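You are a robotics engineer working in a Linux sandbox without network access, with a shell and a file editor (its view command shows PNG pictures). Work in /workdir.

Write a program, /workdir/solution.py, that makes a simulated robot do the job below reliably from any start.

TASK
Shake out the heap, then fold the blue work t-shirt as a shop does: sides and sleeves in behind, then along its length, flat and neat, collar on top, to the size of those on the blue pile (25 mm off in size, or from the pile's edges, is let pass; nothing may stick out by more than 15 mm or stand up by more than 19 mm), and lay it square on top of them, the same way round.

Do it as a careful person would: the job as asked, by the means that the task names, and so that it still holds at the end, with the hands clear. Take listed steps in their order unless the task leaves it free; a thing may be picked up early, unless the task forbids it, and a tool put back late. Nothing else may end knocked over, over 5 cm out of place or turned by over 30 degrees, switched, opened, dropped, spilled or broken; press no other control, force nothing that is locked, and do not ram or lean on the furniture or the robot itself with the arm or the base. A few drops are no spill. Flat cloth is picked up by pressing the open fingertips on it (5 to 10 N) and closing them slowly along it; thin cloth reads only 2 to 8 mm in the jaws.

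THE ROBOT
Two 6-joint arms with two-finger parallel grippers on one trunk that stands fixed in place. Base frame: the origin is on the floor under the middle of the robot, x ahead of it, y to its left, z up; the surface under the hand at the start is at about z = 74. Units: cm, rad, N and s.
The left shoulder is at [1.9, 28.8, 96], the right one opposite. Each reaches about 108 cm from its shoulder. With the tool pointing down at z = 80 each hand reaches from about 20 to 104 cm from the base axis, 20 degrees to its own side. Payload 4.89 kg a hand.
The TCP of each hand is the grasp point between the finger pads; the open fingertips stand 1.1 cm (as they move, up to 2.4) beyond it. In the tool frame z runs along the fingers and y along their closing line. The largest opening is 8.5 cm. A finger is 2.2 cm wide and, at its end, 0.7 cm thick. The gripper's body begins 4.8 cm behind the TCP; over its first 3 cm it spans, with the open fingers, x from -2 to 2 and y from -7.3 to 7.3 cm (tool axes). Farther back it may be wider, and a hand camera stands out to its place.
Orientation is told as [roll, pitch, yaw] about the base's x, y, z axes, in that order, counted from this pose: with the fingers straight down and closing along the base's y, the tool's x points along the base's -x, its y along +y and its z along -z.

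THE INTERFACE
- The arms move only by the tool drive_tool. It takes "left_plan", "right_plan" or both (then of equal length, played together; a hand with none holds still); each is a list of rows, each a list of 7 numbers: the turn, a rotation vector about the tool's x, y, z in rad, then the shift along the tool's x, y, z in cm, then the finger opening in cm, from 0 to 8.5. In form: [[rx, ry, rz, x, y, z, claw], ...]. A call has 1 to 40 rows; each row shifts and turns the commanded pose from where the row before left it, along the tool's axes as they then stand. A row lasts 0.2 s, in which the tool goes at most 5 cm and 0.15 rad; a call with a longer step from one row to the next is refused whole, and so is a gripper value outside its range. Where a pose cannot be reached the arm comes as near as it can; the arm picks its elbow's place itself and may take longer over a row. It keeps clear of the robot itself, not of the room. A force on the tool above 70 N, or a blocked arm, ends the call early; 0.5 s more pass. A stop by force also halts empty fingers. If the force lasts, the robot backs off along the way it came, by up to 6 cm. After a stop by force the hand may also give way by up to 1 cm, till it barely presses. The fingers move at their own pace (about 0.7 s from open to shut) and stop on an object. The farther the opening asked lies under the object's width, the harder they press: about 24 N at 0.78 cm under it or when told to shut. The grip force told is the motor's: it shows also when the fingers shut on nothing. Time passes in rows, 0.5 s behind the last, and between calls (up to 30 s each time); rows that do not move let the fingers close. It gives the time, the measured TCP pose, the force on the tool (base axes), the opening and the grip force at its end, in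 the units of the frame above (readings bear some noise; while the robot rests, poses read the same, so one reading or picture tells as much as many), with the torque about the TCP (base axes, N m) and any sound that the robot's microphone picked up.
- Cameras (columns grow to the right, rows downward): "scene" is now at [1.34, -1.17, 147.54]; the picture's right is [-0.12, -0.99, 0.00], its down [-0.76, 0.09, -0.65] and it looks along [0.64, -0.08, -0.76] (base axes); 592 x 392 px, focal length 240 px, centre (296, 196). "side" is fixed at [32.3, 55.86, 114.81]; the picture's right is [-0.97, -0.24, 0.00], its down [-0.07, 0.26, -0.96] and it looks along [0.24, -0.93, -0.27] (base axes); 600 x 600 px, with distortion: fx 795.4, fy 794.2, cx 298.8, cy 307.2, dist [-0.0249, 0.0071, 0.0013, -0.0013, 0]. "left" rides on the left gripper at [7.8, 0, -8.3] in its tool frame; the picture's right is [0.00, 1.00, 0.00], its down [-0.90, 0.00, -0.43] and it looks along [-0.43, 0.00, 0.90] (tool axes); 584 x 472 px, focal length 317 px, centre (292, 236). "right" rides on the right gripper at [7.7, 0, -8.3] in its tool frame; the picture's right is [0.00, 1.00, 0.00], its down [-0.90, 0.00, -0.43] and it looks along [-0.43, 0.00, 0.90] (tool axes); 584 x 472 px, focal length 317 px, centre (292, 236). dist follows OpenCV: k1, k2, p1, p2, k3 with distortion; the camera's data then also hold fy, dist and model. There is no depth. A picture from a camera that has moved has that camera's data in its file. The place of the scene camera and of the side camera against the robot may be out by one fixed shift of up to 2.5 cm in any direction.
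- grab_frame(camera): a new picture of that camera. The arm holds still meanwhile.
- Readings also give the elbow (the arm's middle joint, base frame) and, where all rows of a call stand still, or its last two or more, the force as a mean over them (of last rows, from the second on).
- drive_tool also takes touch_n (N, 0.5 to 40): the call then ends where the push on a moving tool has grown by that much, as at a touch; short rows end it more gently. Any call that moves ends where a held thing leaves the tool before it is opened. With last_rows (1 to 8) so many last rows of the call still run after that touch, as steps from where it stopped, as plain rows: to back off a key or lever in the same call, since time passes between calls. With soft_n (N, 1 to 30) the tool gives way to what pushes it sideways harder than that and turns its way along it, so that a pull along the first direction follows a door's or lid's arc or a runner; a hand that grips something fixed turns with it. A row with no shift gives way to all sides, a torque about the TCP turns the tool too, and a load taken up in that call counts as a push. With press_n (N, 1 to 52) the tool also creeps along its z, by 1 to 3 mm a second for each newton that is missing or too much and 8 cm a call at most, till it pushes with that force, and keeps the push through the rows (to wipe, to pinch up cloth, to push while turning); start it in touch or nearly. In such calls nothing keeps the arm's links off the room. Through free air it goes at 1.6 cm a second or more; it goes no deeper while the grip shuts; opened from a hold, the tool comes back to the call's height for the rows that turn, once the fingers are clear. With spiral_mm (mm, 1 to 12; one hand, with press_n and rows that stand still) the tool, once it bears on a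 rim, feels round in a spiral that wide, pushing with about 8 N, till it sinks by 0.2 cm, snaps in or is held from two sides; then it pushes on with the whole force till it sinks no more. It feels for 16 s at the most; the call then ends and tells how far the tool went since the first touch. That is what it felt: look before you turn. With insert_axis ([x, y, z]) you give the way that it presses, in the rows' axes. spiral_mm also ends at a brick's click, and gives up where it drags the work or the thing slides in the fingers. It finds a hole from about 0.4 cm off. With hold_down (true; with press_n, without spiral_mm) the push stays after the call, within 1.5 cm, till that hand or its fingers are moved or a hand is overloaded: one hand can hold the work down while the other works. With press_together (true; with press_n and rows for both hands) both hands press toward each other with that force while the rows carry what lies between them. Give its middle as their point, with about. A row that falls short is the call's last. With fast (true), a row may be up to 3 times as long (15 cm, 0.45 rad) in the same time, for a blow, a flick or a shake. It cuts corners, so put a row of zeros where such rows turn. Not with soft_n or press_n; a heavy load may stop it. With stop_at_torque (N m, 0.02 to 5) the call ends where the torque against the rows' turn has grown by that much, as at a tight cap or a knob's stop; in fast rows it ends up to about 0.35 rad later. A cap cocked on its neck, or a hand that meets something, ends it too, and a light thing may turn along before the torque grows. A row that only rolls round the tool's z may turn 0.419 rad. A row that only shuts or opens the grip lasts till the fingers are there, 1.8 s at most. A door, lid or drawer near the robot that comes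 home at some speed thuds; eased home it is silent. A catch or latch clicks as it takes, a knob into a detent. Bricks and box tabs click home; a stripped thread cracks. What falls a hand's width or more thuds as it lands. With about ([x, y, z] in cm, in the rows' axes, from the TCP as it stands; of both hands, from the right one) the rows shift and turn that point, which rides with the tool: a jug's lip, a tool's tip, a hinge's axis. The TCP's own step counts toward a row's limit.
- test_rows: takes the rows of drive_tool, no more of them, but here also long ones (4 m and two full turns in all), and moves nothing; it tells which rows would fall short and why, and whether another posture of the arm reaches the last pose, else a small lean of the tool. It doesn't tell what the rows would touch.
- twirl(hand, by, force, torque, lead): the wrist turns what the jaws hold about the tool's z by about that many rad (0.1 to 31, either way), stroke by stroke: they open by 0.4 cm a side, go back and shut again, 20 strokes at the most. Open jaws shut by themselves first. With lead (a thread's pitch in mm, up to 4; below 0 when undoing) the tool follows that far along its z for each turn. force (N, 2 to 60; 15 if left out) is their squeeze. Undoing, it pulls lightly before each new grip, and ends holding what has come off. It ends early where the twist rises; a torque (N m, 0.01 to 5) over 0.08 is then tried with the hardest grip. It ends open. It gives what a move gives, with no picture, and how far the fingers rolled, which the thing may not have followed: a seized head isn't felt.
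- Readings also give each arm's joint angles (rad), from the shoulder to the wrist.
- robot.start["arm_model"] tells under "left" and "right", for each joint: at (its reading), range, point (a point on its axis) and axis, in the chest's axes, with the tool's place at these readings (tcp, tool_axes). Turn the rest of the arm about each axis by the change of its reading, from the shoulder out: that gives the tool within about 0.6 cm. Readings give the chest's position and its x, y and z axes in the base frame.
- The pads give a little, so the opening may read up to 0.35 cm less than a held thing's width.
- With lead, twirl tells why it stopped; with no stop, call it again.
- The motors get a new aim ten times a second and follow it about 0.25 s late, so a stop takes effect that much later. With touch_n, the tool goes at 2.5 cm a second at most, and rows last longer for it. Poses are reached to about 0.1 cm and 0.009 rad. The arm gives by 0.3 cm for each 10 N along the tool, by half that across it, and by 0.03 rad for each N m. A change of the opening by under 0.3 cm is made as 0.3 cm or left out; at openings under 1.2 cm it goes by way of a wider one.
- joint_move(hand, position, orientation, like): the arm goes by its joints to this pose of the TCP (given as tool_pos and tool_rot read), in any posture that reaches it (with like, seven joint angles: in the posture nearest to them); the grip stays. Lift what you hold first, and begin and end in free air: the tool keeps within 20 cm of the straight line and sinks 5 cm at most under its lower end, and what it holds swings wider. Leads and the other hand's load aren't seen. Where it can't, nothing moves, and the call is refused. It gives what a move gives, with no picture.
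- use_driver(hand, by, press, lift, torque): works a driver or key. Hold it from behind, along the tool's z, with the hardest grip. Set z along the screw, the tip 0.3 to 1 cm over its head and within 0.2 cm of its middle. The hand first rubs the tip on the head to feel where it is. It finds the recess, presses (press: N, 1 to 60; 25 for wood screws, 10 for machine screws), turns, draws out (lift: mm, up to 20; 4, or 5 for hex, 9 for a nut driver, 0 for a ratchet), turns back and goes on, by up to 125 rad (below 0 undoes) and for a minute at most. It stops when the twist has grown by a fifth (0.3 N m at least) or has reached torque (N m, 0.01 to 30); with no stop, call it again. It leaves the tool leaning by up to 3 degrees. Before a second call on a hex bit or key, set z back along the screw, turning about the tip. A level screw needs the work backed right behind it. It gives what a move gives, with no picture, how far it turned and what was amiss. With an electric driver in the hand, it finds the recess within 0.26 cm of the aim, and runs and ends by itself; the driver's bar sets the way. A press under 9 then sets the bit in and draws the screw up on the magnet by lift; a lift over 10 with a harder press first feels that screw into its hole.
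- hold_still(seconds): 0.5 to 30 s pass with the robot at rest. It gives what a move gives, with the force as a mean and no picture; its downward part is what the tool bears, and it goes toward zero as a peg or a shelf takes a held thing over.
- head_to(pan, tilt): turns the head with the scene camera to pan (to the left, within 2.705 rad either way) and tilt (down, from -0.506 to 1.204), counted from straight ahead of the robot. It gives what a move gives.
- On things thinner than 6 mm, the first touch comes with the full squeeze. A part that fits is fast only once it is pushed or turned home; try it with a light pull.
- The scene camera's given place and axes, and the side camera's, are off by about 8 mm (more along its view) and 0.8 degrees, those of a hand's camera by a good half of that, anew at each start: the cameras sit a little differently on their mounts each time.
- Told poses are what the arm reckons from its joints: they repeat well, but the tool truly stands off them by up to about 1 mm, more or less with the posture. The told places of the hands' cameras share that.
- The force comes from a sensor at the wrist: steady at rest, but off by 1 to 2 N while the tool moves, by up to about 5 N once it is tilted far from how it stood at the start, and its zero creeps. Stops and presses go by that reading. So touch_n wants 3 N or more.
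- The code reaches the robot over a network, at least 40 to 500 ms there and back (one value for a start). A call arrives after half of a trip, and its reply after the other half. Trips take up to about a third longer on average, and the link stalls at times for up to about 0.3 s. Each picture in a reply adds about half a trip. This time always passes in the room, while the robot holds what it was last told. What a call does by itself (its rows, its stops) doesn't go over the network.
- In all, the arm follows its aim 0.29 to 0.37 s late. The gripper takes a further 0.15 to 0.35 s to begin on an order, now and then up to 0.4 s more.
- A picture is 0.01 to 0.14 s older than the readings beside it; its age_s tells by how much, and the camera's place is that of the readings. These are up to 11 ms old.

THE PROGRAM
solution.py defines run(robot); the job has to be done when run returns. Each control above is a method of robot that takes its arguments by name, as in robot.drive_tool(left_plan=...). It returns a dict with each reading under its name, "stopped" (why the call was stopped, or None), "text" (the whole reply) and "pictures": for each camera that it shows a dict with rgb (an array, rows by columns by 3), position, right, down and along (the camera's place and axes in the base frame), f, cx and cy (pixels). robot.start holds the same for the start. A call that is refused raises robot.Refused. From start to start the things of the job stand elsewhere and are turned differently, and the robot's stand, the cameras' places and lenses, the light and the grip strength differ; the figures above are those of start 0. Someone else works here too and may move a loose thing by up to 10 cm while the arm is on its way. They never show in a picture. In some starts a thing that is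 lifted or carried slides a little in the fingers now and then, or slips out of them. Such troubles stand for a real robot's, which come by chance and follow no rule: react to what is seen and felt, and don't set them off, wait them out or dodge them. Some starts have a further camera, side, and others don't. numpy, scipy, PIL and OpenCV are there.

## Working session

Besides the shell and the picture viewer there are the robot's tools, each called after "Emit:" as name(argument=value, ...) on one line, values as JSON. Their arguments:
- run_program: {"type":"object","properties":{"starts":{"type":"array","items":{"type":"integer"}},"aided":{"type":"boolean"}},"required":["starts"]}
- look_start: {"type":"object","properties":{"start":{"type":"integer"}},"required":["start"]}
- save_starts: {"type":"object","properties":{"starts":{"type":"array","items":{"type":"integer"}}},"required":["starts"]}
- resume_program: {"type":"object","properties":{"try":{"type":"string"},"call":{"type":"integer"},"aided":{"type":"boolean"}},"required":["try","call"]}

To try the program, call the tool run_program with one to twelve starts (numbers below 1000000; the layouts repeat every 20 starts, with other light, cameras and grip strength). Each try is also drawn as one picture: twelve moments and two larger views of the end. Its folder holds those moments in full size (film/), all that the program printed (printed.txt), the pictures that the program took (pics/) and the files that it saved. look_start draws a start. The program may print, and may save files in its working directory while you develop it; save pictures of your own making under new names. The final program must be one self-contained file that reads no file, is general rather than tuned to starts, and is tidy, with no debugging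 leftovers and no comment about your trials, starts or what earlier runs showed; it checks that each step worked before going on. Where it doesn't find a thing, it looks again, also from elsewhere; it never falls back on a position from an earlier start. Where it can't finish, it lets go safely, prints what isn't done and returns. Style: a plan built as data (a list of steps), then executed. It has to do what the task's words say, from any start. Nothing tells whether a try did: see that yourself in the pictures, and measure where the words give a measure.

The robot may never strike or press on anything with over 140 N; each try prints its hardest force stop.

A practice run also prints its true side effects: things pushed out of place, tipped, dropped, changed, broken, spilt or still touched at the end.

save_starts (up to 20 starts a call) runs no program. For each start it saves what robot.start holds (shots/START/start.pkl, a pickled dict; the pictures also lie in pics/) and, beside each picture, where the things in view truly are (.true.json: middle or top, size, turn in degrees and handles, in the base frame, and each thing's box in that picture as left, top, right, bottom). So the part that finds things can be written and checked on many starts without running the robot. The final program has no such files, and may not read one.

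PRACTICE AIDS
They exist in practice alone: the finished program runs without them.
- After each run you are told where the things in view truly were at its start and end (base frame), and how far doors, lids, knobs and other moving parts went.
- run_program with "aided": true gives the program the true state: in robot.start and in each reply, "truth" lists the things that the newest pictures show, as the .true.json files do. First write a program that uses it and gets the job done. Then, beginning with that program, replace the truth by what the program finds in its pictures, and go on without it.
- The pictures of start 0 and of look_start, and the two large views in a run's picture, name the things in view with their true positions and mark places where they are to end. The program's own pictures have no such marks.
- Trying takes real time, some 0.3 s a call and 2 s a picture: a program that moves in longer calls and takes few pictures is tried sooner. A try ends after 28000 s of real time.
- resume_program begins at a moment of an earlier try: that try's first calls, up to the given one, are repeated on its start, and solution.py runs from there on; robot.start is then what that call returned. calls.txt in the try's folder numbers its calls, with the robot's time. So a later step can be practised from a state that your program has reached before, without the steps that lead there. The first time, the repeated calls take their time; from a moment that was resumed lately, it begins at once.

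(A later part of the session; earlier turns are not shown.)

```bash
cd /workdir && cat src/c_job.py
```

```text
# ---------------------------------------------------------------- handling cloth

HANG_AT, HANG_Z = np.array([46.0, -2.0]), 150.0
TUNE = dict(loop=1.3, taper=0.6, cuff=3, sleeve_z=3.0, hem_z=1.8, taut=0.5, arc=0.8, flat=0, s_lean=0.6, s_slide=2.0, s_force=3,
            d_along=5.6, d_depth=2.8, d_open=4.0, d_wide=1.2, d_back=13.0, d_up=10.0, d_short=10.6, d_rise=20, d_high=11, d_step=10, d_low=7.0, d_in=0.6, d_mid=0.7, d_z=2.6,
            g_along=3.5, g_depth=3.6, g_open=5.0, f_bite=1.6, f_in=4.0, f_open=5.0, g_up=9.0, g_end=4.5, g_z=2.6, g_rim=2.8, g_dx=-0.4, g_dy=1.7, l_lean=(0, 0), r_lean=(0, -0.7))
ONE_CORNER = 0.6                                # jaws wider than this hold more than one corner
ALL_LAYERS = 0.5                                # jaws narrower than this hold only part of a folded shirt


@dataclass
class Job:
    """What the steps know and hand on to one another."""
    arms: Arms
    pile: Frame = None
    pile_z: float = BENCH_Z + 3
    shirt: Frame = None
    cloth: np.ndarray = None                    # where the shirt was last seen in the plan view
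    corners: dict = None                        # where each hand is to take it up
    just_held: np.ndarray = None
    depth: float = 60.0                         # how far down it last hung
    by_hem: bool = False
    print_seen: bool = False
    print_at: np.ndarray = None                 # along and across, on the folded shirt
    on_pile: bool = False
    setbacks: int = 0


def shirt_in(job, pictures, z=BENCH_Z + 0.4):
    """The plan view of some pictures, and the shirt's patch in it, which is empty if they do not show it."""
    view, valid = plan_view(pictures, z)
    valid &= NEAR_BENCH & ~job.pile.covers(GRID, 2.5)
    for camera in (picture['position'] for picture in pictures):
        valid &= ~job.pile.covers(GRID + (camera[:2] - GRID) * (job.pile_z - z) / (camera[2] - z), 2)
    return view, max(patches(blue(view) & valid), key=area, default=np.zeros_like(valid))


def survey(job, z=BENCH_Z + 0.4):
    """Looks for the shirt from over the middle of the bench and, failing that, from farther left."""
    pictures = []
    for y in (-9, 32):
        pictures += look_down(job.arms, (53, y))
        view, job.cloth = shirt_in(job, pictures, z)
        if area(job.cloth) > 150:
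            return view, job.cloth
    raise Setback('the shirt is not to be seen on the bench')


def can_pinch(job, points):
    """Whether points are on the bench, in reach and clear of the pile."""
    reach = np.min([size(points - arm_base(h)) for h in HANDS], 0)
    return (points > [BENCH_X[0] + 0.5, BENCH_Y[0] + 4]).all(-1) & (reach < 106) & ~job.pile.covers(points, 4.5)


def press_and_close(arms, grips, z, opening, force):
    """Presses the open fingertips on the cloth and closes them along it; grips is hand -> (point, yaw)."""
    aside, over, near, down, nudge = {}, {}, {}, {}, {}
    for hand, (point, yaw) in grips.items():
        lean = lean_for(hand, [*point, z + 3])
        if size(lean) > 0.01:                   # both fingertips have to stay level with the bench
            radial = nearest_angle(angle_of(lean), yaw, np.pi)
            yaw = radial + np.clip(yaw - radial, -0.8, 0.8)
            lean = heading(yaw) * (lean @ lean) / (heading(yaw) @ lean)
        tilt = size(lean)
        low = tips_at(point + unit(lean) * min(3 * tilt, 1) * 0.8 * np.cos(tilt),
                      z + 0.75 - 0.75 * (opening / 7) ** 2 * np.cos(tilt) + 1.1 * np.sin(tilt), lean)['point']
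        aside[hand] = to([min(point[0], 70), SIDE[hand] * max(SIDE[hand] * point[1], 16), z + 28], yaw, claw=opening)
        over[hand], near[hand], down[hand] = (to(np.add(low, [0, 0, up]), yaw, lean, opening) for up in (11, 2, 0))
        nudge[hand] = np.r_[0.12 * heading(yaw), 0]
    arms.move([aside] * (len(grips) - 1) + [over, near, {**down, 'rows': 2}])
    closing = [opening, opening, *np.linspace(opening, 1.2, 5)[1:]]
    arms.move([{h: to(by=nudge[h] * (-1) ** k, claw=claw) for h in grips} for k, claw in enumerate(closing)]
              + [each(grips, claw=0), each(grips)], press_n=force)


def pinch(arms, grips, body, z=BENCH_Z, opening=4.0, force=7, least=EMPTY):
    """Pinches the cloth. A hand whose jaws close to less than least tries again, nearer to the point body."""
    for tries_left in (2, 1, 0):
        press_and_close(arms, grips, z, opening, force)
        grips = {h: (point + unit(body - point), yaw) for h, (point, yaw) in grips.items() if arms.width(h) <= least}
        if not (grips and tries_left):
            break
        arms.move([each(grips, claw=opening), each(grips, by=[0, 0, 5])])
    expect(all(arms.holds(h) for h in grips), 'a pinch has caught no cloth')


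def slide_and_close(arms, frame, bites, opening):
    """Slides one finger along the bench against a side edge and shuts the other finger on it.
    bites is hand -> (along, across) in frame, where the fingertips end."""
    over, down, slide = {}, {}, {}
    for h, bite in bites.items():
        inward, point = -np.sign(bite[1]) * frame.axes[1], frame.at(*bite)
        lean = lean_for(h, [*point, BENCH_Z + 3], TUNE['s_lean'] * inward)
        middle = middle_yaw(h, point, lean)
        yaw = np.clip(nearest_angle(frame.angle + np.pi, -SIDE[h] * np.pi / 2), middle - 2.9, middle + 2.9)
        lowest = min((tool_axes(yaw, lean) @ [x, y * (opening / 2 + 0.7), FINGERTIP - 1.3 * (opening / 8.5) ** 2])[2]
                     for x in (-1.1, 1.1) for y in (-1, 1))
        low = np.r_[tips_at(point - TUNE['s_slide'] * inward, 0, lean)['point'][:2], BENCH_Z + 0.15 - lowest]
        over[h], down[h] = to(low + [*(-2 * inward), 9], yaw, lean, opening), to(low, yaw, lean, opening)
        slide[h] = np.r_[inward, 0]
    arms.move([{h: to([min(over[h]['point'][0], 70), SIDE[h] * 20 - 8, 105], over[h]['yaw'], claw=opening) for h in bites},
               over, {**down, 'step': 3}, {}])
    strokes = [(0, opening)] + [(TUNE['s_slide'] / 3, opening)] * 3 + [(0.12, claw) for claw in np.linspace(opening, 1.2, 4)[1:]] + [(0, 0)] * 2
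    arms.move([{h: to(by=way * slide[h], claw=claw) for h in bites} for way, claw in strokes], press_n=TUNE['s_force'])


def slip_out(ways, opening):
    """Waypoints that open the jaws, draw them out from the cloth and lift them; ways is hand -> vector."""
    return [each(ways, claw=opening), {'rows': 3, **{h: to(by=[*way, 0.35]) for h, way in ways.items()}}, each(ways, by=[0, 0, 12])]


def scoop(arms, frame, bites, opening, least=EMPTY):
    """Takes hold of side edges. A hand whose jaws close to less than least tries again, farther in."""
    for tries_left in (1, 0):
        slide_and_close(arms, frame, bites, opening)
        bites = {h: (along, across - 0.6 * np.sign(across)) for h, (along, across) in bites.items() if arms.width(h) <= least}
        if not (bites and tries_left):
            break
        arms.move(slip_out({h: 4 * np.sign(across) * frame.axes[1] for h, (_, across) in bites.items()}, opening))
    expect(all(arms.holds(h) for h in bites), 'a hand has missed the edge')


def pinch_pair(arms, points, body):
    """Pinches an edge with both hands, closing along the line between them; body is a point on the rest."""
    angle = angle_of(-left_of(points['left'] - points['right']))
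    spin = np.pi * ((body - points['left']) @ heading(angle) > 0)
    grips = {}
    for h in HANDS:
        yaw = angle - SIDE[h] * spin
        arms.half_turn[h] = SIDE[h] * np.pi * (abs(yaw - arm_plane(h, points[h])[0]) > 3.5)
        grips[h] = points[h], yaw + arms.half_turn[h]
    pinch(arms, grips, body)


def farthest_tip(job, cloth, anchor):
    points = GRID[cloth & can_pinch(job, GRID)]
    expect(len(points), 'no tip of the shirt lies free')
    return points[np.argmax(size(points - anchor))]


def pinch_tip(job, hand, cloth, anchor):
    """Pinches the tip of the cloth that lies farthest from anchor, after a close look at it."""
    tip = farthest_tip(job, cloth, anchor)
    slant = np.clip((size(tip - arm_base(hand)) - 72) / 35, 0, 0.7)
    job.arms.move([{hand: camera_aim([tip[0] - 30 * np.tan(slant), np.clip(tip[1], -36, 47), BENCH_Z + 30], 0.26 + slant)}])
    _, close = shirt_in(job, [hand_picture(job.arms, hand)], BENCH_Z + 0.7)
    close &= can_pinch(job, GRID)
    if area(close & (size(GRID - tip) < 11)) > 2:
        cloth, tip = close, farthest_tip(job, close & (size(GRID - tip) < 11), anchor)
    job.arms.half_turn[hand] = 0.0
    yaw = nearest_angle(angle_of(tip - anchor) + np.pi / 2, 0, np.pi)
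    pinch(job.arms, {hand: (bite_at(cloth & can_pinch(job, GRID), tip, 1.8), yaw)}, GRID[cloth].mean(0), opening=4.5)


def shaking(hands):
    return [each(hands, by=[0, 0, -14]), each(hands, by=[0, 0, 14])] * 2


def hanging_view(arms, top):
    """The scene camera's view of the upright plane that the shirt hangs in. Returns it, the shirt's patch,
    and for each pixel how far down from top and how far across it lies (not a number where unseen)."""
    down, across = np.meshgrid(np.arange(12, 88, 1 / PIXELS), np.arange(-30, 19, 1 / PIXELS), indexing='ij')
    view, valid = resample([arms.picture('scene')],
                           np.dstack([np.full(down.shape, HANG_AT[0]), HANG_AT[1] + across, top - FINGERTIP - down]))
    found = [mask for mask in patches(blue(view) & valid) if down[mask].min() < 24]
    expect(found, 'the shirt does not hang from the hands')
    return view, found[0], np.where(valid, down, np.nan), across


def trail(arms, hand):
    """Shakes the shirt from one hand and lowers it sideways, so that its lowest tip trails on the bench."""
    side, top = SIDE[hand], HANG_Z + 8
    arms.move([{hand: to(by=[0, 0, 8]), OTHER[hand]: to(by=[0, 0, 8], claw=4.5)},
               {hand: to([52, (arms.place(hand)[1] + HANG_AT[1]) / 2, 122], 0), OTHER[hand]: parked(OTHER[hand])},
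               {hand: to([*HANG_AT, top])}, *shaking([hand]), {'rows': 3}])
    expect(arms.holds(hand), 'the shirt has slipped from the hand')
    _, cloth, down, _ = hanging_view(arms, top)
    start, end = (-20, 21) if hand == 'left' else (9, -32)
    z = min(BENCH_Z + np.nanmax(down[cloth]) + 7, top)
    arms.move([{hand: to([50, start, z])}, {'rows': 2},
               {hand: to([58, end, max(z - 46, BENCH_Z + 10)], lean=(0, -0.4 * side)), 'step': 7}])


def hang(job):
    """Hangs the shirt taut between the hands, shakes it, and sees how it hangs."""
    arms = job.arms
    span = np.clip(arms.span() - 3, 24, 64)
    arms.move([each(by=[0, 0, 10]), arms.abreast(HANG_AT + [9, 0], 108, span), arms.abreast(HANG_AT, HANG_Z, span)])
    arms.move([{'step': 1, **{h: to(by=[0, SIDE[h] * (82 - span) / 2, 0]) for h in HANDS}}], touch_n=3.5)
    span = arms.span() - 1.2
    arms.move([arms.abreast(HANG_AT, HANG_Z, span), *shaking(HANDS), {'rows': 3}])
    expect(all(arms.holds(h) for h in HANDS), 'the shirt has slipped from a hand')
    view, cloth, down, across = hanging_view(arms, HANG_Z)
    shoulders = [np.nanmax(down[cloth & (np.abs(across - lane) < 2)], initial=0) for lane in (-16, 16)]
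    body = (np.abs(across) < 15) & (down < 48)
    upright = abs(np.angle(rib_directions(view, cloth)[body].mean())) < 0.3
    job.depth = np.nanmax(down[cloth])
    job.by_hem = 39.5 < span < 51.5 and 58 < job.depth < 78 and min(shoulders) > 49 and cloth[body].mean() > 0.95 and upright
    job.print_seen = area(cloth & ~blue(view) & (np.abs(across) < 12)) > 8


def drag_on(arms, lane, span, short, high):
    """Waypoints that lower the hanging shirt before the bench and draw it on, the hands ending at lane's
    origin. They stay high over the bench till they are short of the end."""
    def way(x, z, **how):
        return arms.abreast(lane.at((x - lane.origin[0]) / np.cos(lane.angle)), z, span, lane.angle, **how)

    before, end = BENCH_X[0] - 6, lane.origin[0]
    return [way(before, HANG_Z, step=8), {'rows': 2}, way(before, HANG_Z - 20), way(before + 18, BENCH_Z + 22, step=8),
            way(end - short, BENCH_Z + high, spin=0.4, step=8), way(end, BENCH_Z + 3.9, spin=0, step=5)]


def put_down(job, waypoints):
    """Plays the waypoints, lets go with both hands and notes where."""
    job.arms.move([*waypoints, each(claw=4.5), each(by=[0, 0, 12])])
    job.just_held = np.array([job.arms.place(h)[:2] for h in HANDS])
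    job.arms.move(job.arms.withdrawn())


def spread(job):
    """Lays the hanging shirt out on the bench; the left hand comes down only beyond the pile."""
    span = job.arms.span()
    lane = Frame(np.array([0, max(-13, span / 2 - 42)]), 0.0)
    in_the_way = GRID[job.pile.covers(GRID) & (GRID[..., 1] < lane.origin[1] + span / 2 + 6)]
    lane.origin[0] = min(max(BENCH_X[0] + job.depth + 10, in_the_way[:, 0].max(initial=78) + 12), 101)
    put_down(job, drag_on(job.arms, lane, span, short=5, high=11))


# ---------------------------------------------------------------- the pile

def see_pile(job, pictures):
    """The frame of the neat rectangle of cloth that the pictures show; once the pile is known, of one like it."""
    view, valid = plan_view(pictures, job.pile_z - 0.6)
    for mask in patches(blue(view) & valid & NEAR_BENCH):
        box, known = box_round(mask, np.pi), job.pile
        if 600 < area(mask) > 0.9 * box.length * box.width and box.length < 50:
            seen = collar_frame(mask, np.pi)[0]
            if known is None or (size(seen.middle - known.middle) < 22
                                 and max(abs(seen.length - known.length), abs(seen.width - known.width)) < 1.6):
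                return seen
    return None


def over_pile(job):
    return look_down(job.arms, job.pile.middle, (0.02, 0.5))


def look_at_pile(job):
    """Measures the pile anew; the last measure stands while the shirt lies on or against the pile."""
    if not job.on_pile:
        job.pile = see_pile(job, over_pile(job)) or job.pile


def calibrate(job):
    """Finds how the left hand's camera sits on its mount, from several views of the print on the pile."""
    pictures, spots = [], []
    for offset, tilt, yaw in (((0, 0, 46), 0.5, 0), ((0, 0, 46), 0.1, 0), ((0, -30, 46), 0.15, 0), ((0, -6, 24), 0.4, 0),
                              ((0, -6, 24), 0.1, -1.5), ((-12, -20, 44), -0.25, -1.5), ((6, -6, 44), 0.2, -2.6),
                              ((0, -4, 44), 0.3, -1.3)):
        job.arms.move([dict(left=camera_aim(np.r_[job.pile.middle, job.pile_z] + offset, tilt, yaw))])
        picture = job.arms.picture('left')
        picture['last_row'] = picture['cy'] + 0.2 * picture['f']
        view, valid = plan_view([picture], job.pile_z)
        spot = print_spot(view, valid & job.pile.covers(GRID, -4))
        if spot is not None and valid[size(GRID - spot) < 8].all():
            pictures.append(picture)
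            spots.append(np.r_[spot, job.pile_z])

    def misfit(guess):
        errors = [project(remounted(p, guess), np.r_[guess[6:], job.pile_z]) - project(p, s) for p, s in zip(pictures, spots)]
        return np.r_[np.ravel(errors) / 0.5, guess[:6] / [0.5, 0.5, 0.8, 0.008, 0.008, 0.008]]
< truncated lines 272-298 >
...at(job.pile.length - 5), 0)}, job.pile.middle, z=job.pile_z + 0.7, opening=5)
        return 'left'
    anchor = GRID[cloth].mean(0) + 25 * heading(2.4 * job.setbacks) * (job.setbacks > 0)
    hand = 'left' if farthest_tip(job, cloth, anchor)[1] > 10 else 'right'
    if hand == 'right':
        job.arms.move([dict(left=parked('left'))])
    pinch_tip(job, hand, cloth, anchor)
    return hand


def shake_out(job):
    """Goes from tip to lowest tip, hand to hand, till two far corners are held; then spreads the shirt."""
    arms, hand = job.arms, take_first_tip(job)
    for turn in range(4):
        trail(arms, hand)
        job.on_pile = False
        thin, anchor = arms.width(hand) < ONE_CORNER, arms.place(hand)[:2]
        _, cloth = shirt_in(job, [arms.picture('scene')])
        hand = OTHER[hand]
        pinch_tip(job, hand, cloth & (SIDE[hand] * (GRID[..., 1] - anchor[1]) > 17), anchor)
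        if turn > 0 and thin:
            break
    hang(job)
    spread(job)


def take_hem(job):
    """Takes up the likeliest pair of corners; if that is not the hem, spreading from it lays the hem bare."""
    for tries_left in (3, 2, 1, 0):
        job.just_held = np.array(list(job.corners.values()))
        pinch_pair(job.arms, job.corners, GRID[job.cloth].mean(0))
        hang(job)
        if job.by_hem or not tries_left:
            return
        spread(job)
        corners_lie_open(job)


def turn_round(job):
    """If the front faces the robot, lays the hem down pointing away from it and changes hands."""
    arms, span = job.arms, job.arms.span()
    if not job.print_seen:
        return
    put_down(job, [arms.abreast((53, -22), 145, span - 2, 0.7, step=9), arms.abreast((55, -25), 113, span, 0.9, step=8),
                   arms.abreast((61, -17), 92, span, 1.3, 1.0, step=7), arms.abreast((64, 0), 77.6, span, np.pi / 2, 0, step=6)])
    _, cloth = survey(job)
    corners = {h: bite_at(cloth, held + [0, 3] + 3 * unit(held - job.just_held.mean(0)))
               for h, held in zip(HANDS, job.just_held[::-1])}
    pinch_pair(arms, corners, GRID[cloth].mean(0))
    hang(job)


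def lay_face_down(job):
    """Lays the shirt out beside the pile, collar near."""
    beside = GRID[job.pile.covers(GRID) & (np.abs(GRID[..., 0] - BENCH_X[0] - 18) < 8)][:, 1].min(initial=32) - 36
    lane = Frame(np.array([BENCH_X[0] + 66.5, -4.0]), np.arctan2(-4 - beside, 47))
    put_down(job, drag_on(job.arms, lane, job.arms.span(), short=15, high=8))
    job.shirt, job.just_held = lane, None


def fold_side(job, side):
    """Turns one side over the back, taut between a hand at the sleeve and a hand at the hem."""
    arms, shirt, cloth = job.arms, job.shirt, job.cloth
    far, near = HANDS[::side]
    outward = side * shirt.axes[1]
    sleeve = TUNE['cuff'] + max(range(12, 20), key=lambda along: edge(shirt, cloth, along, side))
    hem = far_end(shirt, cloth, side * 20) - 1.8
    along = {near: sleeve, far: hem}
    crease = {near: job.pile.width / 2 + TUNE['loop'], far: job.pile.width / 2 + TUNE['loop'] - TUNE['taper']}
    reach = {h: edge(shirt, cloth, along[h], side) - 1.4 - crease[h] for h in HANDS}

    def take(hand):
        point = shirt.at(along[hand], side * (crease[hand] + reach[hand]))
        pinch(arms, {hand: (point, shirt.angle)}, shirt.middle, opening=3.5)

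    def over(hand, turn):
        low, lean, taut = (TUNE['sleeve_z'], 0.8, -1) if hand == near else (TUNE['hem_z'], 0, 1)
        point = shirt.at(along[hand] + taut * TUNE['taut'] * np.sin(turn), side * (crease[hand] + reach[hand] * np.cos(turn)))
        z = TUNE['arc'] * reach[hand] * np.sin(turn) + low * turn / np.pi
        if TUNE['flat'] and hand == near and turn > np.pi / 2:
            z = TUNE['flat'] + (TUNE['arc'] * reach[hand] - TUNE['flat']) * np.sin(turn) ** 6
        return tips_at(point, BENCH_Z + z, outward * lean)

    arms.move([{far: parked(far)}])
    take(near)
    arms.move([{near: tips_at(shirt.at(sleeve, side * 23), BENCH_Z + max(crease[near] + reach[near] - 23, 4), outward * 0.8)},
               {far: to([*shirt.at(hem - 22, side * 34), BENCH_Z + 22], shirt.angle)}])
    take(far)
    arms.move([{'step': 5, **{h: over(h, turn) for h in HANDS}} for turn in np.linspace(1.0, np.pi, 6)])
    expect(all(arms.holds(h) for h in HANDS), 'the side has slipped from a hand')
    arms.move([{near: to(claw=2.2), far: to(claw=3.5)},
               {near: to(by=[*(-3 * outward), 2.5]), far: to(by=[*(-2 * outward), 0.4]), 'rows': 2}, each(by=[0, 0, 9]),
               *arms.withdrawn()])


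def fold_length(job):
    """Lifts the shirt by its shoulders, which draws it nearer, and lays the chest over the hem."""
    arms, shirt, cloth, T = job.arms, job.shirt, job.cloth, TUNE
    grip = T['d_along']
    scoop(arms, shirt, {h: (grip, SIDE[h] * (edge(shirt, cloth, grip + 1, SIDE[h]) - T['d_depth'])) for h in HANDS}, T['d_open'])
    arms.half_turn = {h: 0.0 for h in HANDS}
    span = size(arms.tip('left') - arms.tip('right')) + 2 * T['d_wide']

    def way(along, up, spin, inward=T['d_mid'], step=6):
        return arms.abreast(shirt.at(along), BENCH_Z + FINGERTIP + up, span, shirt.angle, spin * np.pi, inward, step=step)

    end, low = 2 * job.pile.length - T['d_short'], T['d_low']
    parts = [[way(grip - 1, 4, 0.95, 0.6), way(grip - T['d_back'], T['d_up'], 0.8), way(grip - T['d_back'] + 2, T['d_up'] + 2, 0.45), way(grip - T['d_back'] + 10, low + 2, 0.15)],
             [way(grip + 10, low, 0.05), way(end - T['d_rise'], low, 0)],
             [way(end - 8, T['d_high'], 0, step=T['d_step']), way(end - 2.5, (T['d_high'] + T['d_z']) / 2, 0, step=T['d_step']), way(end, T['d_z'], 0, T['d_in'], 3)]]
    for part in (parts if T.get('split') else [sum(parts, [])]):
        arms.move(part, ease=3)
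    expect(all(arms.holds(h) for h in HANDS), 'a shoulder has slipped from the hand')
    arms.move(slip_out({h: SIDE[h] * 4.5 * shirt.axes[1] for h in HANDS}, 2.6) + arms.withdrawn())


def lay_on_pile(job):
    """Takes all layers at the side next to the pile and draws the shirt up on to it, lying flat."""
    arms, shirt, T = job.arms, job.shirt, TUNE
    if T.get('look', 1):
        look_at_pile(job)
    pile = job.pile
    goal = Frame(pile.at((pile.length - shirt.length) / 2 + T['g_dx'], T['g_dy']), nearest_angle(pile.angle, shirt.angle))
    along = max(2 * shirt.length - 65.3, 7) + T['g_along']
    side = edge(shirt, job.cloth, along, -1)
    lanes = [lane for lane in np.arange(T['f_in'] - side, 0) if size(goal.at(shirt.length - 2, lane) - arm_base('right')) < 103]
    lane = lanes[0] if lanes else 0.0
    bites = {'left': (along, T['g_rim'] - side), 'right': (far_end(shirt, job.cloth, lane) - T['f_bite'], lane)}
    arms.move([dict(left=parked('left'))])
    pinch(arms, {'right': (shirt.at(*bites['right']), nearest_angle(shirt.angle + np.pi / 2, np.pi / 2))}, shirt.middle,
          z=BENCH_Z + 0.7, opening=T['f_open'], force=8, least=ALL_LAYERS)
    scoop(arms, shirt, {'left': (along, T['g_depth'] - side)}, T['g_open'], least=ALL_LAYERS)
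    yaws, leans = {h: arms.state(h)[3] for h in HANDS}, {'left': np.array(T['l_lean']), 'right': np.array(T['r_lean'])}

    def way(part, short, z, step=4):
        frame = Frame(shirt.origin + part * (goal.at(0, short) - shirt.origin), shirt.angle + part * (goal.angle - shirt.angle))
        return {'step': step, **{h: tips_at(frame.at(*bites[h]), z, leans[h] @ frame.axes * min(part / 0.3, 1),
                                            yaw=yaws[h] + frame.angle - shirt.angle) for h in HANDS}}

    top, job.on_pile = job.pile_z, True
    parts = [[way(0.06, 16, BENCH_Z + 4, 2), way(0.3, 16, top + T['g_up']), way(1, 16, top + T['g_up'])],
             [way(1, 7, top + (T['g_up'] + T['g_end']) / 2), way(1, 0.6, top + T['g_end'], 2), way(1, 0, top + T['g_z'], 1)]]
    for part in (parts if T.get('split') else [sum(parts, [])]):
        arms.move(part, ease=3)
    arms.move(slip_out({'left': -2.5 * pile.axes[1], 'right': 2 * pile.axes[0]}, 3.5) + [dict(right=to([45, 0, 110], 0))])


def clear(job, hands):
    """Opens the hands where they are and parks them."""
    arms = job.arms
    arms.move([each(hands, claw=4.5), {h: to(by=[0, 0, 10 * (arms.place(h)[2] < 100)]) for h in hands}])
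    arms.move(arms.withdrawn(hands))


def set_down(job, hands):
    """Lays what the hands hold in the middle of the bench."""
    half = min(job.arms.span() / 2, 20) * (len(hands) - 1)
    job.arms.move([{h: to([x, SIDE[h] * half - 12, z], 0) for h in hands} for x, z in ((50, 115), (48, 145), (56, 115), (74, 82))])


def let_go(job):
    """Sets down whatever is carried, and takes the hands clear."""
    arms = job.arms
    holding = [h for h in HANDS if arms.holds(h)]
    if any(arms.place(h)[2] > BENCH_Z + 20 or arms.place(h)[0] < BENCH_X[0] + 3 for h in holding):
        if len(holding) == 1:
            succeeds(clear, job, [OTHER[holding[0]]])
        hanging = len(holding) == 2 and arms.place('left')[2] > HANG_Z - 20
        if not (hanging and succeeds(spread, job)):
            succeeds(set_down, job, holding)
    succeeds(clear, job, HANDS)


# ---------------------------------------------------------------- the checks

def pile_is_measured(job):
    job.pile = see_pile(job, over_pile(job))
    expect(job.pile, 'the pile is not where it was seen')


def corners_lie_open(job):
    """Chooses the corners to take up next."""
    view, cloth = survey(job)
    for score, ends in corner_pairs(view, cloth, job.just_held):
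        bites = np.array([bite_at(cloth, end) for end in ends])
        job.corners = max((dict(zip(HANDS, order)) for order in (bites, bites[::-1])), key=room_for)
        if score > 0.6 and room_for(job.corners) > 0 and can_pinch(job, bites).all():
            return
    raise Setback('no pair of corners lies open')


def hangs_by_hem(job):
    expect(job.by_hem and all(job.arms.holds(h) for h in HANDS), 'the shirt does not hang open from its hem')


def back_faces_robot(job):
    hangs_by_hem(job)
    expect(not job.print_seen, 'the front still faces the robot')


def lies_face_down(job):
    view, cloth = survey(job)
    lane = Frame(job.shirt.origin, job.shirt.angle)
    neck, misfit = fit_neck(cloth, Frame(lane.at(lane.local(GRID[cloth])[:, 0].min()), lane.angle), 18, turn=1)
    end = far_end(lane, cloth, 0, 6) - 6
    hem = lane.at(end, (edge(lane, cloth, end, 1) - edge(lane, cloth, end, -1)) / 2)
    job.shirt = Frame(neck.origin, angle_of(hem - neck.origin), size(hem - neck.origin) + 6)
    sides = [edge(job.shirt, cloth, along, side) for along in range(34, 60, 4) for side in (1, -1)]
    expect(misfit < 0.9 and job.shirt.length > 64.5 and np.ptp(sides) < 2.5 and min(sides) > 21.5, 'the shirt does not lie flat')
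    expect(area(~blue(view) & ndimage.binary_erosion(cloth, iterations=8)) < 8, 'the shirt lies face up')


def one_side_is_in(job):
    _, cloth = survey(job, BENCH_Z + 0.7)
    fold = np.array([edge(job.shirt, cloth, along, 1) for along in range(8, 60, 2)])
    expect(np.abs(fold - job.pile.width / 2 - 0.3).max() < 2.2, 'the side has not folded in evenly')
    expect(min(edge(job.shirt, cloth, along, -1) for along in range(14, 60, 2)) > 21, 'the other side no longer lies flat')


def lies_as_strip(job):
    _, cloth = survey(job, BENCH_Z + 0.7)
    strip, misfit = collar_frame(cloth, nearest_angle(job.shirt.angle, 0, np.pi))
    expect(misfit < 1.0 and strip.length > 64 and abs(strip.width - job.pile.width) < 2.5, 'the sides have not folded in evenly')
    job.shirt = strip


def lies_folded(job):
    view, cloth = survey(job, BENCH_Z + 1.5)
    folded, misfit = collar_frame(cloth, nearest_angle(job.shirt.angle, np.pi, np.pi))
    spot = print_spot(view, ndimage.binary_erosion(cloth, iterations=8))
    expect(misfit < 1.0 and spot is not None, 'collar and print do not lie on top')
    job.shirt, job.print_at, job.on_pile = folded, folded.local(spot), False
    expect(abs(folded.length - job.pile.length) < 2.5 and abs(folded.width - job.pile.width) < 3,
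           'the folded shirt is not the size of the pile')


def lies_on_pile(job):
    view, valid = plan_view(over_pile(job), job.pile_z + 1.8)
    found = [mask for mask in patches(blue(view) & valid & NEAR_BENCH) if (mask & job.pile.covers(GRID, -8)).any()]
    expect(found and job.pile.covers(GRID[found[0]], 2.6).all(), 'the shirt juts out from the pile')


# ---------------------------------------------------------------- the plan

@dataclass
class Step:
    name: str
    do: Callable
    check: Callable
    back_to: str                                # where to go on if what the step starts from is lost


PLAN = [
    Step('find the pile', find_pile, pile_is_measured, 'find the pile'),
    Step('shake out the heap', shake_out, corners_lie_open, 'shake out the heap'),
    Step('take up the hem', take_hem, hangs_by_hem, 'shake out the heap'),
    Step('turn the back to the robot', turn_round, back_faces_robot, 'take up the hem'),
    Step('lay the shirt face down', lay_face_down, lies_face_down, 'take up the hem'),
    Step('fold in one side and sleeve', partial(fold_side, side=1), one_side_is_in, 'shake out the heap'),
    Step('fold in the other side and sleeve', partial(fold_side, side=-1), lies_as_strip, 'shake out the heap'),
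    Step('fold along the length', fold_length, lies_folded, 'shake out the heap'),
    Step('lay the shirt on the pile', lay_on_pile, lies_on_pile, 'shake out the heap'),
]
NAMES = [step.name for step in PLAN]
MOST_SETBACKS, MOST_SECONDS = 12, 1000


def succeeds(action, job, *arguments):
    try:
        action(job, *arguments)
    except (Setback, job.arms.robot.Refused):
        return False
    return True


def step_to_resume(job, index, failures):
    """Where to go on after a setback: at the same step if what it starts from is still there, or else at an
    earlier one; the farther back, the more often the step has failed."""
    back = [NAMES.index(step.back_to) for step in PLAN]
    if index > 0:
        succeeds(look_at_pile, job)
    for _ in range(failures - 1):
        index = back[index]
    while back[index] != index and not succeeds(PLAN[index - 1].check, job):
        index = back[index]
    return index


def run(robot):
    job, index, failed = Job(Arms(robot)), 0, []
    while index < len(PLAN):
        step = PLAN[index]
        try:
            step.do(job)
            step.check(job)
            index += 1
        except (Setback, robot.Refused) as reason:
            print(f'Could not {step.name}: {reason}')
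            let_go(job)
            job.setbacks += 1
            if job.setbacks > MOST_SETBACKS or job.arms.reading['t'] > MOST_SECONDS:
                print('Not done:', '; '.join(NAMES[index:]))
                return
            failed.append(index)
            index = step_to_resume(job, index, failed.count(index))
            if PLAN[index].back_to == NAMES[index]:
                failed.clear()
    succeeds(clear, job, HANDS)
    print('The shirt lies folded on the pile.')
```

```bash
cd /workdir && cat src/hooks.py mk.sh dev/ed.py tmp/b14.py tmp/show.py tmp/stage.py tmp/t10.py; cat dev/v.py
```

```text
# ---- practice-only logging
import time as _time, pickle as _pickle, traceback as _tb
_LOG=open('log.txt','w'); _TXT=open('texts.txt','w'); np.set_printoptions(legacy='1.25')
def _f(x):
    if isinstance(x,Frame): return f'F({x.origin[0]:.1f},{x.origin[1]:.1f},{np.degrees(x.angle):.1f}deg,{x.length:.1f}x{x.width:.1f})'
    if isinstance(x,np.ndarray): return str(np.round(x,1).tolist()).replace(' ','')
    if isinstance(x,(tuple,list)): return '('+','.join(map(_f,x))+')'
    if isinstance(x,dict): return _f(list(x.values()))
    return str(round(x,2)) if isinstance(x,float) else str(x)
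def log(*a): print(*map(_f,a),file=_LOG,flush=True)
class _Stop(BaseException): pass
_S=dict(n=0,truth='',t0=None,cap=1e9,last=None,step='',stop_at=())
_call=Arms.call
def _piles(o):
    x=str([(t['centre'],t['yaw']) for t in (o.get('truth') or []) if t.get('name','').startswith('folded')]).replace(' ','')
    if x!='[]' and x not in _S.setdefault('piles',set()): log('  true pile',x); _S['piles'].add(x)
def _logged(s,name,**k):
    t=_time.time(); t0=s.reading['t']
    if _S['t0'] is None: _S['t0']=t0
    o=_call(s,name,**k); _S['n']+=1; L=s.reading; n=_S['n']
    tr=[x for x in (o.get('truth') or []) if x.get('name','').startswith('blue')]
    if name=='grab_frame':
        _pickle.dump({'pic':o['pictures'][k['camera']],'truth':o.get('truth'),'mount':s.mount_error.get(k['camera'])},open(f'p{n:03d}.pkl','wb'))
        _piles(o)
        if tr:
            x=str([tr[0][a] for a in ('top_z','own_corners','neck','lies_open')]).replace(' ',''); _S['last']=tr[0]
            if x!=_S['truth']: log(f'#{n} pic',k['camera'],x)
            _S['truth']=x
        return o
    extra=[l[:150] for l in o.get('text','').split('\n') if 'reach' in l or 'short' in l or 'sound' in l]
    log(f"#{n} t={L['t']} dt={L['t']-t0:.1f} n={max([len(v) for a,v in k.items() if a.endswith('plan')]+[0])} r={_time.time()-t:.0f}", *[f"|{np.round(L[h+'_tool_pos'],1).tolist()} w={L[h+'_grip_width']} F={np.round(L[h+'_wrist_force']).astype(int).tolist()}".replace(', ',',') for h in HANDS],(o.get('stopped') or '')[:90],*extra)
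    _TXT.write(f'#{n} {name} '+o.get('text','')+'\n'); _TXT.flush()
    if _S['step'] in _S.get('film',()) and name=='drive_tool' and (min(L[h+'_tool_pos'][2] for h in HANDS)<100 or any(s.holds(h) for h in HANDS)):
        for c in dict.fromkeys(_S['cams']+['scene']*(_S['step']=='lay_on_pile')+list(HANDS)*('press_n' in k and _S.get('close',0))): 
            g=s.robot.grab_frame(camera=c); cv2.imwrite(f's{n:03d}_{c}.jpg',g['pictures'][c]['rgb'][:,:,::-1]); _piles(g)
    return o
Arms.call=_logged
def keep(name,view,mask=None,marks=()):
    _pickle.dump({'view':np.ascontiguousarray(np.clip(view[:,:,::-1],0,255).astype('u1')),'mask':mask,'marks':marks,'truth':_S['last']},open(f"v{_S['n']:03d}_{name}.pkl",'wb'))
def _wrap(name,after):
    f=globals()[name]
    def g(*a,**k):
        r=f(*a,**k); after(r,*a,**k); return r
    globals()[name]=g
_wrap('survey',lambda r,job,*a,**k:keep(_S['step'],*r))
_wrap('see_pile',lambda r,job,p:log('  pile',r,job.pile_z))
_wrap('calibrate',lambda r,job:log('  mount',job.arms.mount_error['left']*[10,10,10,1000,1000,1000]))
def _hung(r,job):
    log('  hang',job.depth,job.by_hem,job.arms.span(),'print',job.print_seen)
    if not job.by_hem and job.arms.reading['t']-_S['t0']>_S['cap']: log('CAP'); raise _Stop()
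_wrap('hang',_hung)
_wrap('hanging_view',lambda r,arms,top:(log('  hangs',float(np.nanmax(r[2][r[1]]))),cv2.imwrite(f"h{_S['n']:03d}.jpg",r[0][:,::-1,::-1].astype('u1'))))
_wrap('fit_neck',lambda r,*a,**k:log('  neck',r))
_wrap('collar_frame',lambda r,m,a:log('  collar',r,[(round(edge(r[0],m,v,1),1),round(edge(r[0],m,v,-1),1)) for v in range(6,int(r[0].length),6)]))
_wrap('corner_pairs',lambda r,*a:log('  pairs',r[:3]))
_press=press_and_close
def press_and_close(arms,grips,*a):
    log('  pinch',list(grips),grips); _press(arms,grips,*a)
def _step(step,tag):
    do,check=step.do,step.check; step.tag=tag
    def g(job):
        t=job.arms.reading['t']-(_S['t0'] or 0)
        if t>_S['cap'] and tag in ('shake_out','take_hem'): log('CAP'); raise _Stop()
        _S['step']=tag; log('STEP',tag,job.shirt)
        try: do(job)
        except (Setback,job.arms.robot.Refused) as e:
            log('SETBACK',tag,e)
            if tag in _S['stop_at']: raise _Stop()
            raise
        _S['fresh']=tag
    def c(job):
        fresh=_S.pop('fresh',None)==tag
        try: check(job)
        except Setback as e:
            log('CHECK FAILED' if fresh else 'recheck failed',tag,e)
            if fresh and any(w in str(e) for w in _S.get('go_on',())) and (tag=='fold_left' or 23<job.shirt.width<36 and (job.shirt.length>64 if tag=='fold_right' else 30<job.shirt.length<42)): return
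            if tag in _S['stop_at']: raise _Stop()
            raise
        finally:
            if tag in ('lay_face_down','fold_left'): log('  edges',job.shirt,[(round(edge(job.shirt,job.cloth,v,1),1),round(edge(job.shirt,job.cloth,v,-1),1)) for v in (7,11,18,26,34,42,50,58,64)])
            if fresh and tag=='fold_length' and _S.get('profile') and job.shirt.length<50: log('  print at',job.print_at); job.arms.move([dict(left=camera_aim([job.shirt.at(18)[0],job.shirt.at(18)[1]+40,86],1.3,-1.57))]); job.arms.picture('left'); job.arms.move([dict(left=to(by=[0,0,25]))])
            if fresh and tag=='lay_on_pile' and _S.get('profile'): _final(job)
    step.do,step.check=g,c
def _final(job):
    P=job.pile; _pickle.dump((P.origin,P.angle,P.length,P.width,job.pile_z,_S['n']),open('final.pkl','wb')); log('FINAL',P)
    job.arms.move([dict(left=camera_aim([P.middle[0],4,84],1.35,1.57))]); job.arms.picture('left'); job.arms.move([dict(left=to(by=[0,0,20]))])


for _s,_t in zip(PLAN,'find_pile shake_out take_hem turn_round lay_face_down fold_left fold_right fold_length lay_on_pile'.split()): _step(_s,_t)
_run=run
def run(robot):
    _S['cams']=['side' if 'side' in robot.start.get('pictures',()) else 'scene']
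    if _S.get('variants'):
        k=int(np.argmin([size(np.array(p)-robot.start['left_tool_pos']) for p,_ in _S['variants']])); TUNE.update(_S['variants'][k][1]); log('VARIANT',str(_S['variants'][k][1]))
    if _S.get('resume'):
        name,pile,z,mount,angle=_S['resume']; k=[s.tag for s in PLAN].index(name); first=PLAN[k-1].check
        def setup(job):
            job.pile,job.pile_z=Frame(np.array(pile[:2]),np.radians(pile[2]),*pile[3:]),z; job.arms.mount_error['left']=np.array(mount)/[10,10,10,1000,1000,1000]
            _S['step']='setup'; job.shirt=Frame(np.array([34.,-9]),angle); first(job)
        PLAN[:k]=[Step(n,lambda job:0,lambda job:0,n) for n in NAMES[:k]]; PLAN[0].do=setup
    try: _run(robot)
    except _Stop: pass
    except Exception: log('CRASH',_tb.format_exc()); raise
#!/bin/bash
# usage: mk.sh [extra python lines for practice]
cd /workdir; cat src/a_head.py src/b_see.py src/c_job.py > src/final.py; cat src/final.py src/hooks.py > solution.py; for l in "$@"; do echo "$l" >> solution.py; done
import re
A,B,C,H='/workdir/src/a_head.py','/workdir/src/b_see.py','/workdir/src/c_job.py','/workdir/src/hooks.py'
def sub(f,a,b):
    s=open(f).read(); assert s.count(a)==1,(f,a,s.count(a)); open(f,'w').write(s.replace(a,b))
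def subdef(f,name,new):
    s=open(f).read(); m=re.search(r'^def '+name+r'\(.*?(?=^\S|\Z)',s,re.S|re.M); assert m,name
    open(f,'w').write(s[:m.start()]+(new.strip('\n')+'\n\n\n' if new.strip() else '')+s[m.end():])
import sys; sys.path.insert(0,'/workdir/dev')
from var import line
A=dict(flat=0); B=dict(flat=2.6)
print(line({12:A,13:B,14:A,15:B,16:A,17:B,18:A,19:B,0:A,2:B,6:A,9:B}))
import sys,glob,re,os; sys.path.insert(0,'/workdir/dev')
from zoom import *
from mont import *
def packet(r):
    R=f'/workdir/runs/{r}/'; ims=[]
    L=open(R+'log.txt').read()
    for f in sorted(glob.glob(R+'v*_fold_length.pkl'))[-1:]:
        n=int(f.split('/')[-1][1:4]); ims.append(zoom(r,(n-2,n),x=(54,104),y=(-32,20),z=76,k=8))
        if os.path.exists(R+f'p{n+2:03d}.pkl'): ims.append(load(R+f'p{n+2:03d}.pkl')[:400,84:500])
    if os.path.exists(R+'final.pkl'):
        o,a,l,w,z,n=pickle.load(open(R+'final.pkl','rb')); k=8; P=Frame(o,a,l,w); im=inframe(r,(n-2,n),P,z+2.4,k=k,al=(-6,44),ac=(-26,26))
        cv2.rectangle(im,(int((26-14.3)*k),int((6+l/2-18.6)*k)),(int((26+14.3)*k),int((6+l/2+18.6)*k)),(0,200,0),1); ims.append(im)
        if os.path.exists(R+f'p{n+2:03d}.pkl'): ims.append(load(R+f'p{n+2:03d}.pkl')[:400,84:500])
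    for im in ims[:1]: cv2.putText(im,r,(40,14),0,.5,(0,0,255),1)
    return ims+[np.zeros((400,416,3),'u1')]*(4-len(ims))
if __name__=='__main__':
    mont([i for r in sys.argv[1:] for i in packet(r)],4,'/workdir/tmp/a.png')
import sys,glob,re,os; sys.path.insert(0,'/workdir/dev')
from zoom import *
from mont import *
def stage(r,tag,k=5,x=(28,108),y=(-48,28),z=74.6,which=0):
    fs=sorted(glob.glob(f'/workdir/runs/{r}/v*_{tag}.pkl'))
    if len(fs)<=max(which,0): return np.zeros((int((x[1]-x[0])*k),int((y[1]-y[0])*k),3),'u1')
    n=int(fs[which].split('/')[-1][1:4]); im=zoom(r,(n-2,n),x=x,y=y,z=z,k=k); cv2.putText(im,f'{r[9:]} {tag} {n}',(40,14),0,.5,(0,0,255),1); return im
if __name__=='__main__':
    b=sys.argv[1]; ks=eval(sys.argv[2]); tags=sys.argv[3].split(','); kw=eval(sys.argv[5]) if len(sys.argv)>5 else {}
    mont([stage(f'{b}_start{k}',t,**kw) for k in ks for t in tags],int(sys.argv[4]),'/workdir/tmp/a.png')
import sys,glob,pickle; sys.path.insert(0,'/workdir/src')
import final as S; from final import *
np.set_printoptions(legacy='1.25',precision=1,suppress=True,linewidth=200)
for f in sorted(glob.glob('/workdir/runs/0[01]*/v*_lay_face_down.pkl')):
    d=pickle.load(open(f,'rb')); job=Job(None); job.shirt=Frame(np.array([99.5,-4.]),0.1); job.cloth=d['mask']
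    if d['mask'] is None: continue
    S.survey=lambda job,z=0:(d['view'][:,:,::-1].astype('f'),d['mask'])
    try: lies_face_down(job); r='ok'
    except Setback as e: r=str(e)
    print(f[14:],r,round(job.shirt.length,1),np.array([edge(job.shirt,job.cloth,a,s) for s in (1,-1) for a in range(34,60,4)]))
import sys,glob,pickle,cv2,numpy as np,os
sys.path.insert(0,'/workdir/dev')
from mont import mont,load
def view(f,x=(26,110),y=(-52,34),sc=1.25,edge=False):
    d=pickle.load(open(f,'rb')); im=(255*(d['view']/255.)**.85).astype('u1')
    if f.endswith('pile.pkl'): x,y=(30,90),(14,74); sc*=84/60
    im=cv2.resize(im,None,fx=sc,fy=sc,interpolation=cv2.INTER_CUBIC); k=4*sc
    if edge and d['mask'] is not None:
        for c in cv2.findContours(d['mask'].astype('u1'),0,1)[0]: cv2.polylines(im,[(c*sc).astype('i4')],True,(0,255,255),1)
    for m in d['marks']:
        P=((np.atleast_2d(np.array(m,float))[:,:2]-[16,-64])[:,::-1]*k).astype('i4')
        if len(P)==1: cv2.circle(im,tuple(map(int,P[0])),4,(0,0,255),1)
        else: cv2.polylines(im,[P],len(P)>2,(0,255,0),1)
    im=np.ascontiguousarray(im[int((x[0]-16)*k):int((x[1]-16)*k),int((y[0]+64)*k):int((y[1]+64)*k)][::-1,::-1])
    for a in range(30,110,10): cv2.putText(im,f'-{a}',(0,int((x[1]-a)*k)+3),0,.33,(0,0,200),1)
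    for a in range(-50,80,10): cv2.putText(im,f'|{a}',(int((y[1]-a)*k)-1,im.shape[0]-3),0,.33,(0,0,200),1)
    return im
def views(pats,cols,out='/workdir/tmp/a.png',**k):
    fs=[f for p in pats for f in sorted(glob.glob('/workdir/runs/'+p))]
    ims=[view(f,**k) if os.path.basename(f)[0]=='v' else load(f) for f in fs]
    w=ims[0].shape[1]; ims=[i if i.shape[1]==w else cv2.resize(i,(w,int(i.shape[0]*w/i.shape[1])),interpolation=cv2.INTER_AREA) for i in ims]
    mont(ims,cols,out,lab=[f.split('runs/')[1].replace('_start','/').replace('.pkl','')[4:] for f in fs])
```

```bash
cd /workdir && sed -n 268,302p src/c_job.py; cat dev/zoom.py dev/mont.py; ls runs | tail -20; ls runs/021_start13 | head -100
```

```text
    def misfit(guess):
        errors = [project(remounted(p, guess), np.r_[guess[6:], job.pile_z]) - project(p, s) for p, s in zip(pictures, spots)]
        return np.r_[np.ravel(errors) / 0.5, guess[:6] / [0.5, 0.5, 0.8, 0.008, 0.008, 0.008]]

    if len(pictures) >= 4:
        job.arms.mount_error['left'] = optimize.least_squares(misfit, np.r_[np.zeros(6), spots[0][:2]]).x[:6]


# ---------------------------------------------------------------- the steps

def find_pile(job):
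    arms, job.pile = job.arms, None
    arms.call('head_to', pan=0.0, tilt=0.8)
    for y in (40, 15, -15):
        job.pile = job.pile or see_pile(job, look_down(arms, (53, y)))
    expect(job.pile, 'the pile is not to be seen')
    arms.move([dict(left=tips_at(job.pile.middle, BENCH_Z + 11, yaw=0, claw=0))])
    expect(arms.move([dict(left=to(by=[0, 0, -10]), step=1)], touch_n=3), 'the top of the pile is not to be felt')
    job.pile_z = arms.place('left')[2] - FINGERTIP
    arms.move([dict(left=to(by=[0, 0, 10], claw=4))])
    calibrate(job)


def take_first_tip(job):
    """Pinches the shirt at a tip, another one after each setback, or off the pile. Returns which hand has it."""
    try:
        _, cloth = survey(job)
    except Setback:
        expect(job.on_pile, 'the shirt is not to be seen')
        pinch(job.arms, {'left': (job.pile.at(job.pile.length - 5), 0)}, job.pile.middle, z=job.pile_z + 0.7, opening=5)
        return 'left'
    anchor = GRID[cloth].mean(0) + 25 * heading(2.4 * job.setbacks) * (job.setbacks > 0)
    hand = 'left' if farthest_tip(job, cloth, anchor)[1] > 10 else 'right'
    if hand == 'right':
import sys,pickle,glob; sys.path.insert(0,'/workdir/src'); sys.path.insert(0,'/workdir/dev')
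from final import *
from mont import mont
def zoom(run,ns,x=(30,106),y=(-42,26),z=75,k=9,gain=2.2):
    ps=[]
    for n in ns:
        d=pickle.load(open(glob.glob(f'/workdir/runs/{run}/p{n:03d}.pkl')[0],'rb')); p=d['pic']
        if d.get('mount') is not None: p=remounted(p,d['mount'])
        if p['f']>300 and p['f']<400: p['last_row']=p['cy']+.12*p['f']
        ps.append(p)
    X,Y=np.meshgrid(np.arange(x[1],x[0],-1/k),np.arange(y[1],y[0],-1/k),indexing='ij')
    v,ok=resample(ps,np.dstack([X,Y,X*0+z])); b=blue(v); g=v.mean(2); m=np.median(g[b])
    im=np.where(b[...,None],np.clip(128+(g-m)/m*128*gain,0,255)[...,None]*[1,.95,.85],v[...,::-1]).astype('u1').copy()
    for a in range(30,110,10): cv2.putText(im,f'-{a}',(0,int((x[1]-a)*k)+3),0,.4,(0,0,200),1)
    for a in range(-50,80,10): cv2.putText(im,f'|{a}',(int((y[1]-a)*k)-1,im.shape[0]-3),0,.4,(0,0,200),1)
    return im

def inframe(run,ns,F,z,k=14,al=(-4,42),ac=(-20,20),gain=2.2):
    ps=[]
    for n in ns:
        d=pickle.load(open(f'/workdir/runs/{run}/p{n:03d}.pkl','rb')); p=d['pic']
        if d.get('mount') is not None: p=remounted(p,d['mount'])
        p['last_row']=p['cy']+.12*p['f']; ps.append(p)
    A,C=np.meshgrid(np.arange(al[0],al[1],1/k),np.arange(ac[0],ac[1],1/k),indexing='ij')
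    P=F.origin+np.dstack([A,C])@F.axes
    v,ok=resample(ps,np.dstack([P,A*0+z])); b=blue(v); g=v.mean(2); m=np.median(g[b])
    im=np.where(b[...,None],np.clip(128+(g-m)/m*128*gain,0,255)[...,None]*[1,.95,.85],v[...,::-1]).astype('u1').copy()
    for a in range(0,al[1],5): cv2.putText(im,f'-{a}',(0,int((a-al[0])*k)+3),0,.4,(0,0,200),1)
    for a in range(-15,20,5): cv2.putText(im,f'|{a}',(int((a-ac[0])*k)-1,im.shape[0]-3),0,.4,(0,0,200),1)
    return im
import sys,pickle,cv2,numpy as np,glob,os
def load(f):
    if f.endswith('.pkl'): return np.ascontiguousarray(pickle.load(open(f,'rb'))['pic']['rgb'][:,:,::-1])
    return cv2.imread(f)
def mont(fs,cols,out,crop=None,sc=1,lab=None):
    ims=[]
    for i,f in enumerate(fs):
        im=load(f) if isinstance(f,str) and os.path.exists(f) else (f if not isinstance(f,str) else None)
        if im is None: continue
        if crop: im=im[crop[1]:crop[3],crop[0]:crop[2]]
        im=cv2.resize(im,None,fx=sc,fy=sc,interpolation=cv2.INTER_CUBIC if sc>1 else cv2.INTER_AREA)
        t=lab[i] if lab else (f.replace('runs/','').replace('_start','/').rsplit('.',1)[0] if isinstance(f,str) else '')
        cv2.putText(im,t,(3,14),0,.45,(0,0,0),3);cv2.putText(im,t,(3,14),0,.45,(0,255,255),1); ims.append(im)
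    h=max(i.shape[0] for i in ims); w=max(i.shape[1] for i in ims)
    ims=[cv2.copyMakeBorder(i,0,h-i.shape[0],0,w-i.shape[1],0) for i in ims]
    while len(ims)%cols: ims.append(np.zeros_like(ims[0]))
    cv2.imwrite(out,np.vstack([np.hstack(ims[i:i+cols]) for i in range(0,len(ims),cols)]))
014_start8
014_start9
015_start4
016_start4
017_start4
018_start4
019_start4
020_start4
021_start0
021_start12
021_start13
021_start14
021_start15
021_start16
021_start17
021_start18
021_start19
021_start2
021_start6
021_start9
calls.txt
film
film.png
final.pkl
h039.jpg
h047.jpg
h057.jpg
h069.jpg
h081.jpg
h093.jpg
log.txt
p003.pkl
p005.pkl
p010.pkl
p012.pkl
p014.pkl
p016.pkl
p018.pkl
p020.pkl
p022.pkl
p024.pkl
p026.pkl
p028.pkl
p030.pkl
p032.pkl
p035.pkl
p039.pkl
p041.pkl
p043.pkl
p047.pkl
p049.pkl
p051.pkl
p057.pkl
p061.pkl
p063.pkl
p069.pkl
p073.pkl
p075.pkl
p081.pkl
p085.pkl
p087.pkl
p093.pkl
p097.pkl
p099.pkl
p109.pkl
p111.pkl
p121.pkl
p123.pkl
p129.pkl
p131.pkl
p133.pkl
p136.pkl
p138.pkl
p147.pkl
p149.pkl
p151.pkl
pics
printed.txt
solution.py
texts.txt
v032_shake_out.pkl
v063_shake_out.pkl
v075_take_hem.pkl
v087_turn_round.pkl
v099_lay_face_down.pkl
v111_fold_left.pkl
v123_fold_right.pkl
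v131_fold_length.pkl
```

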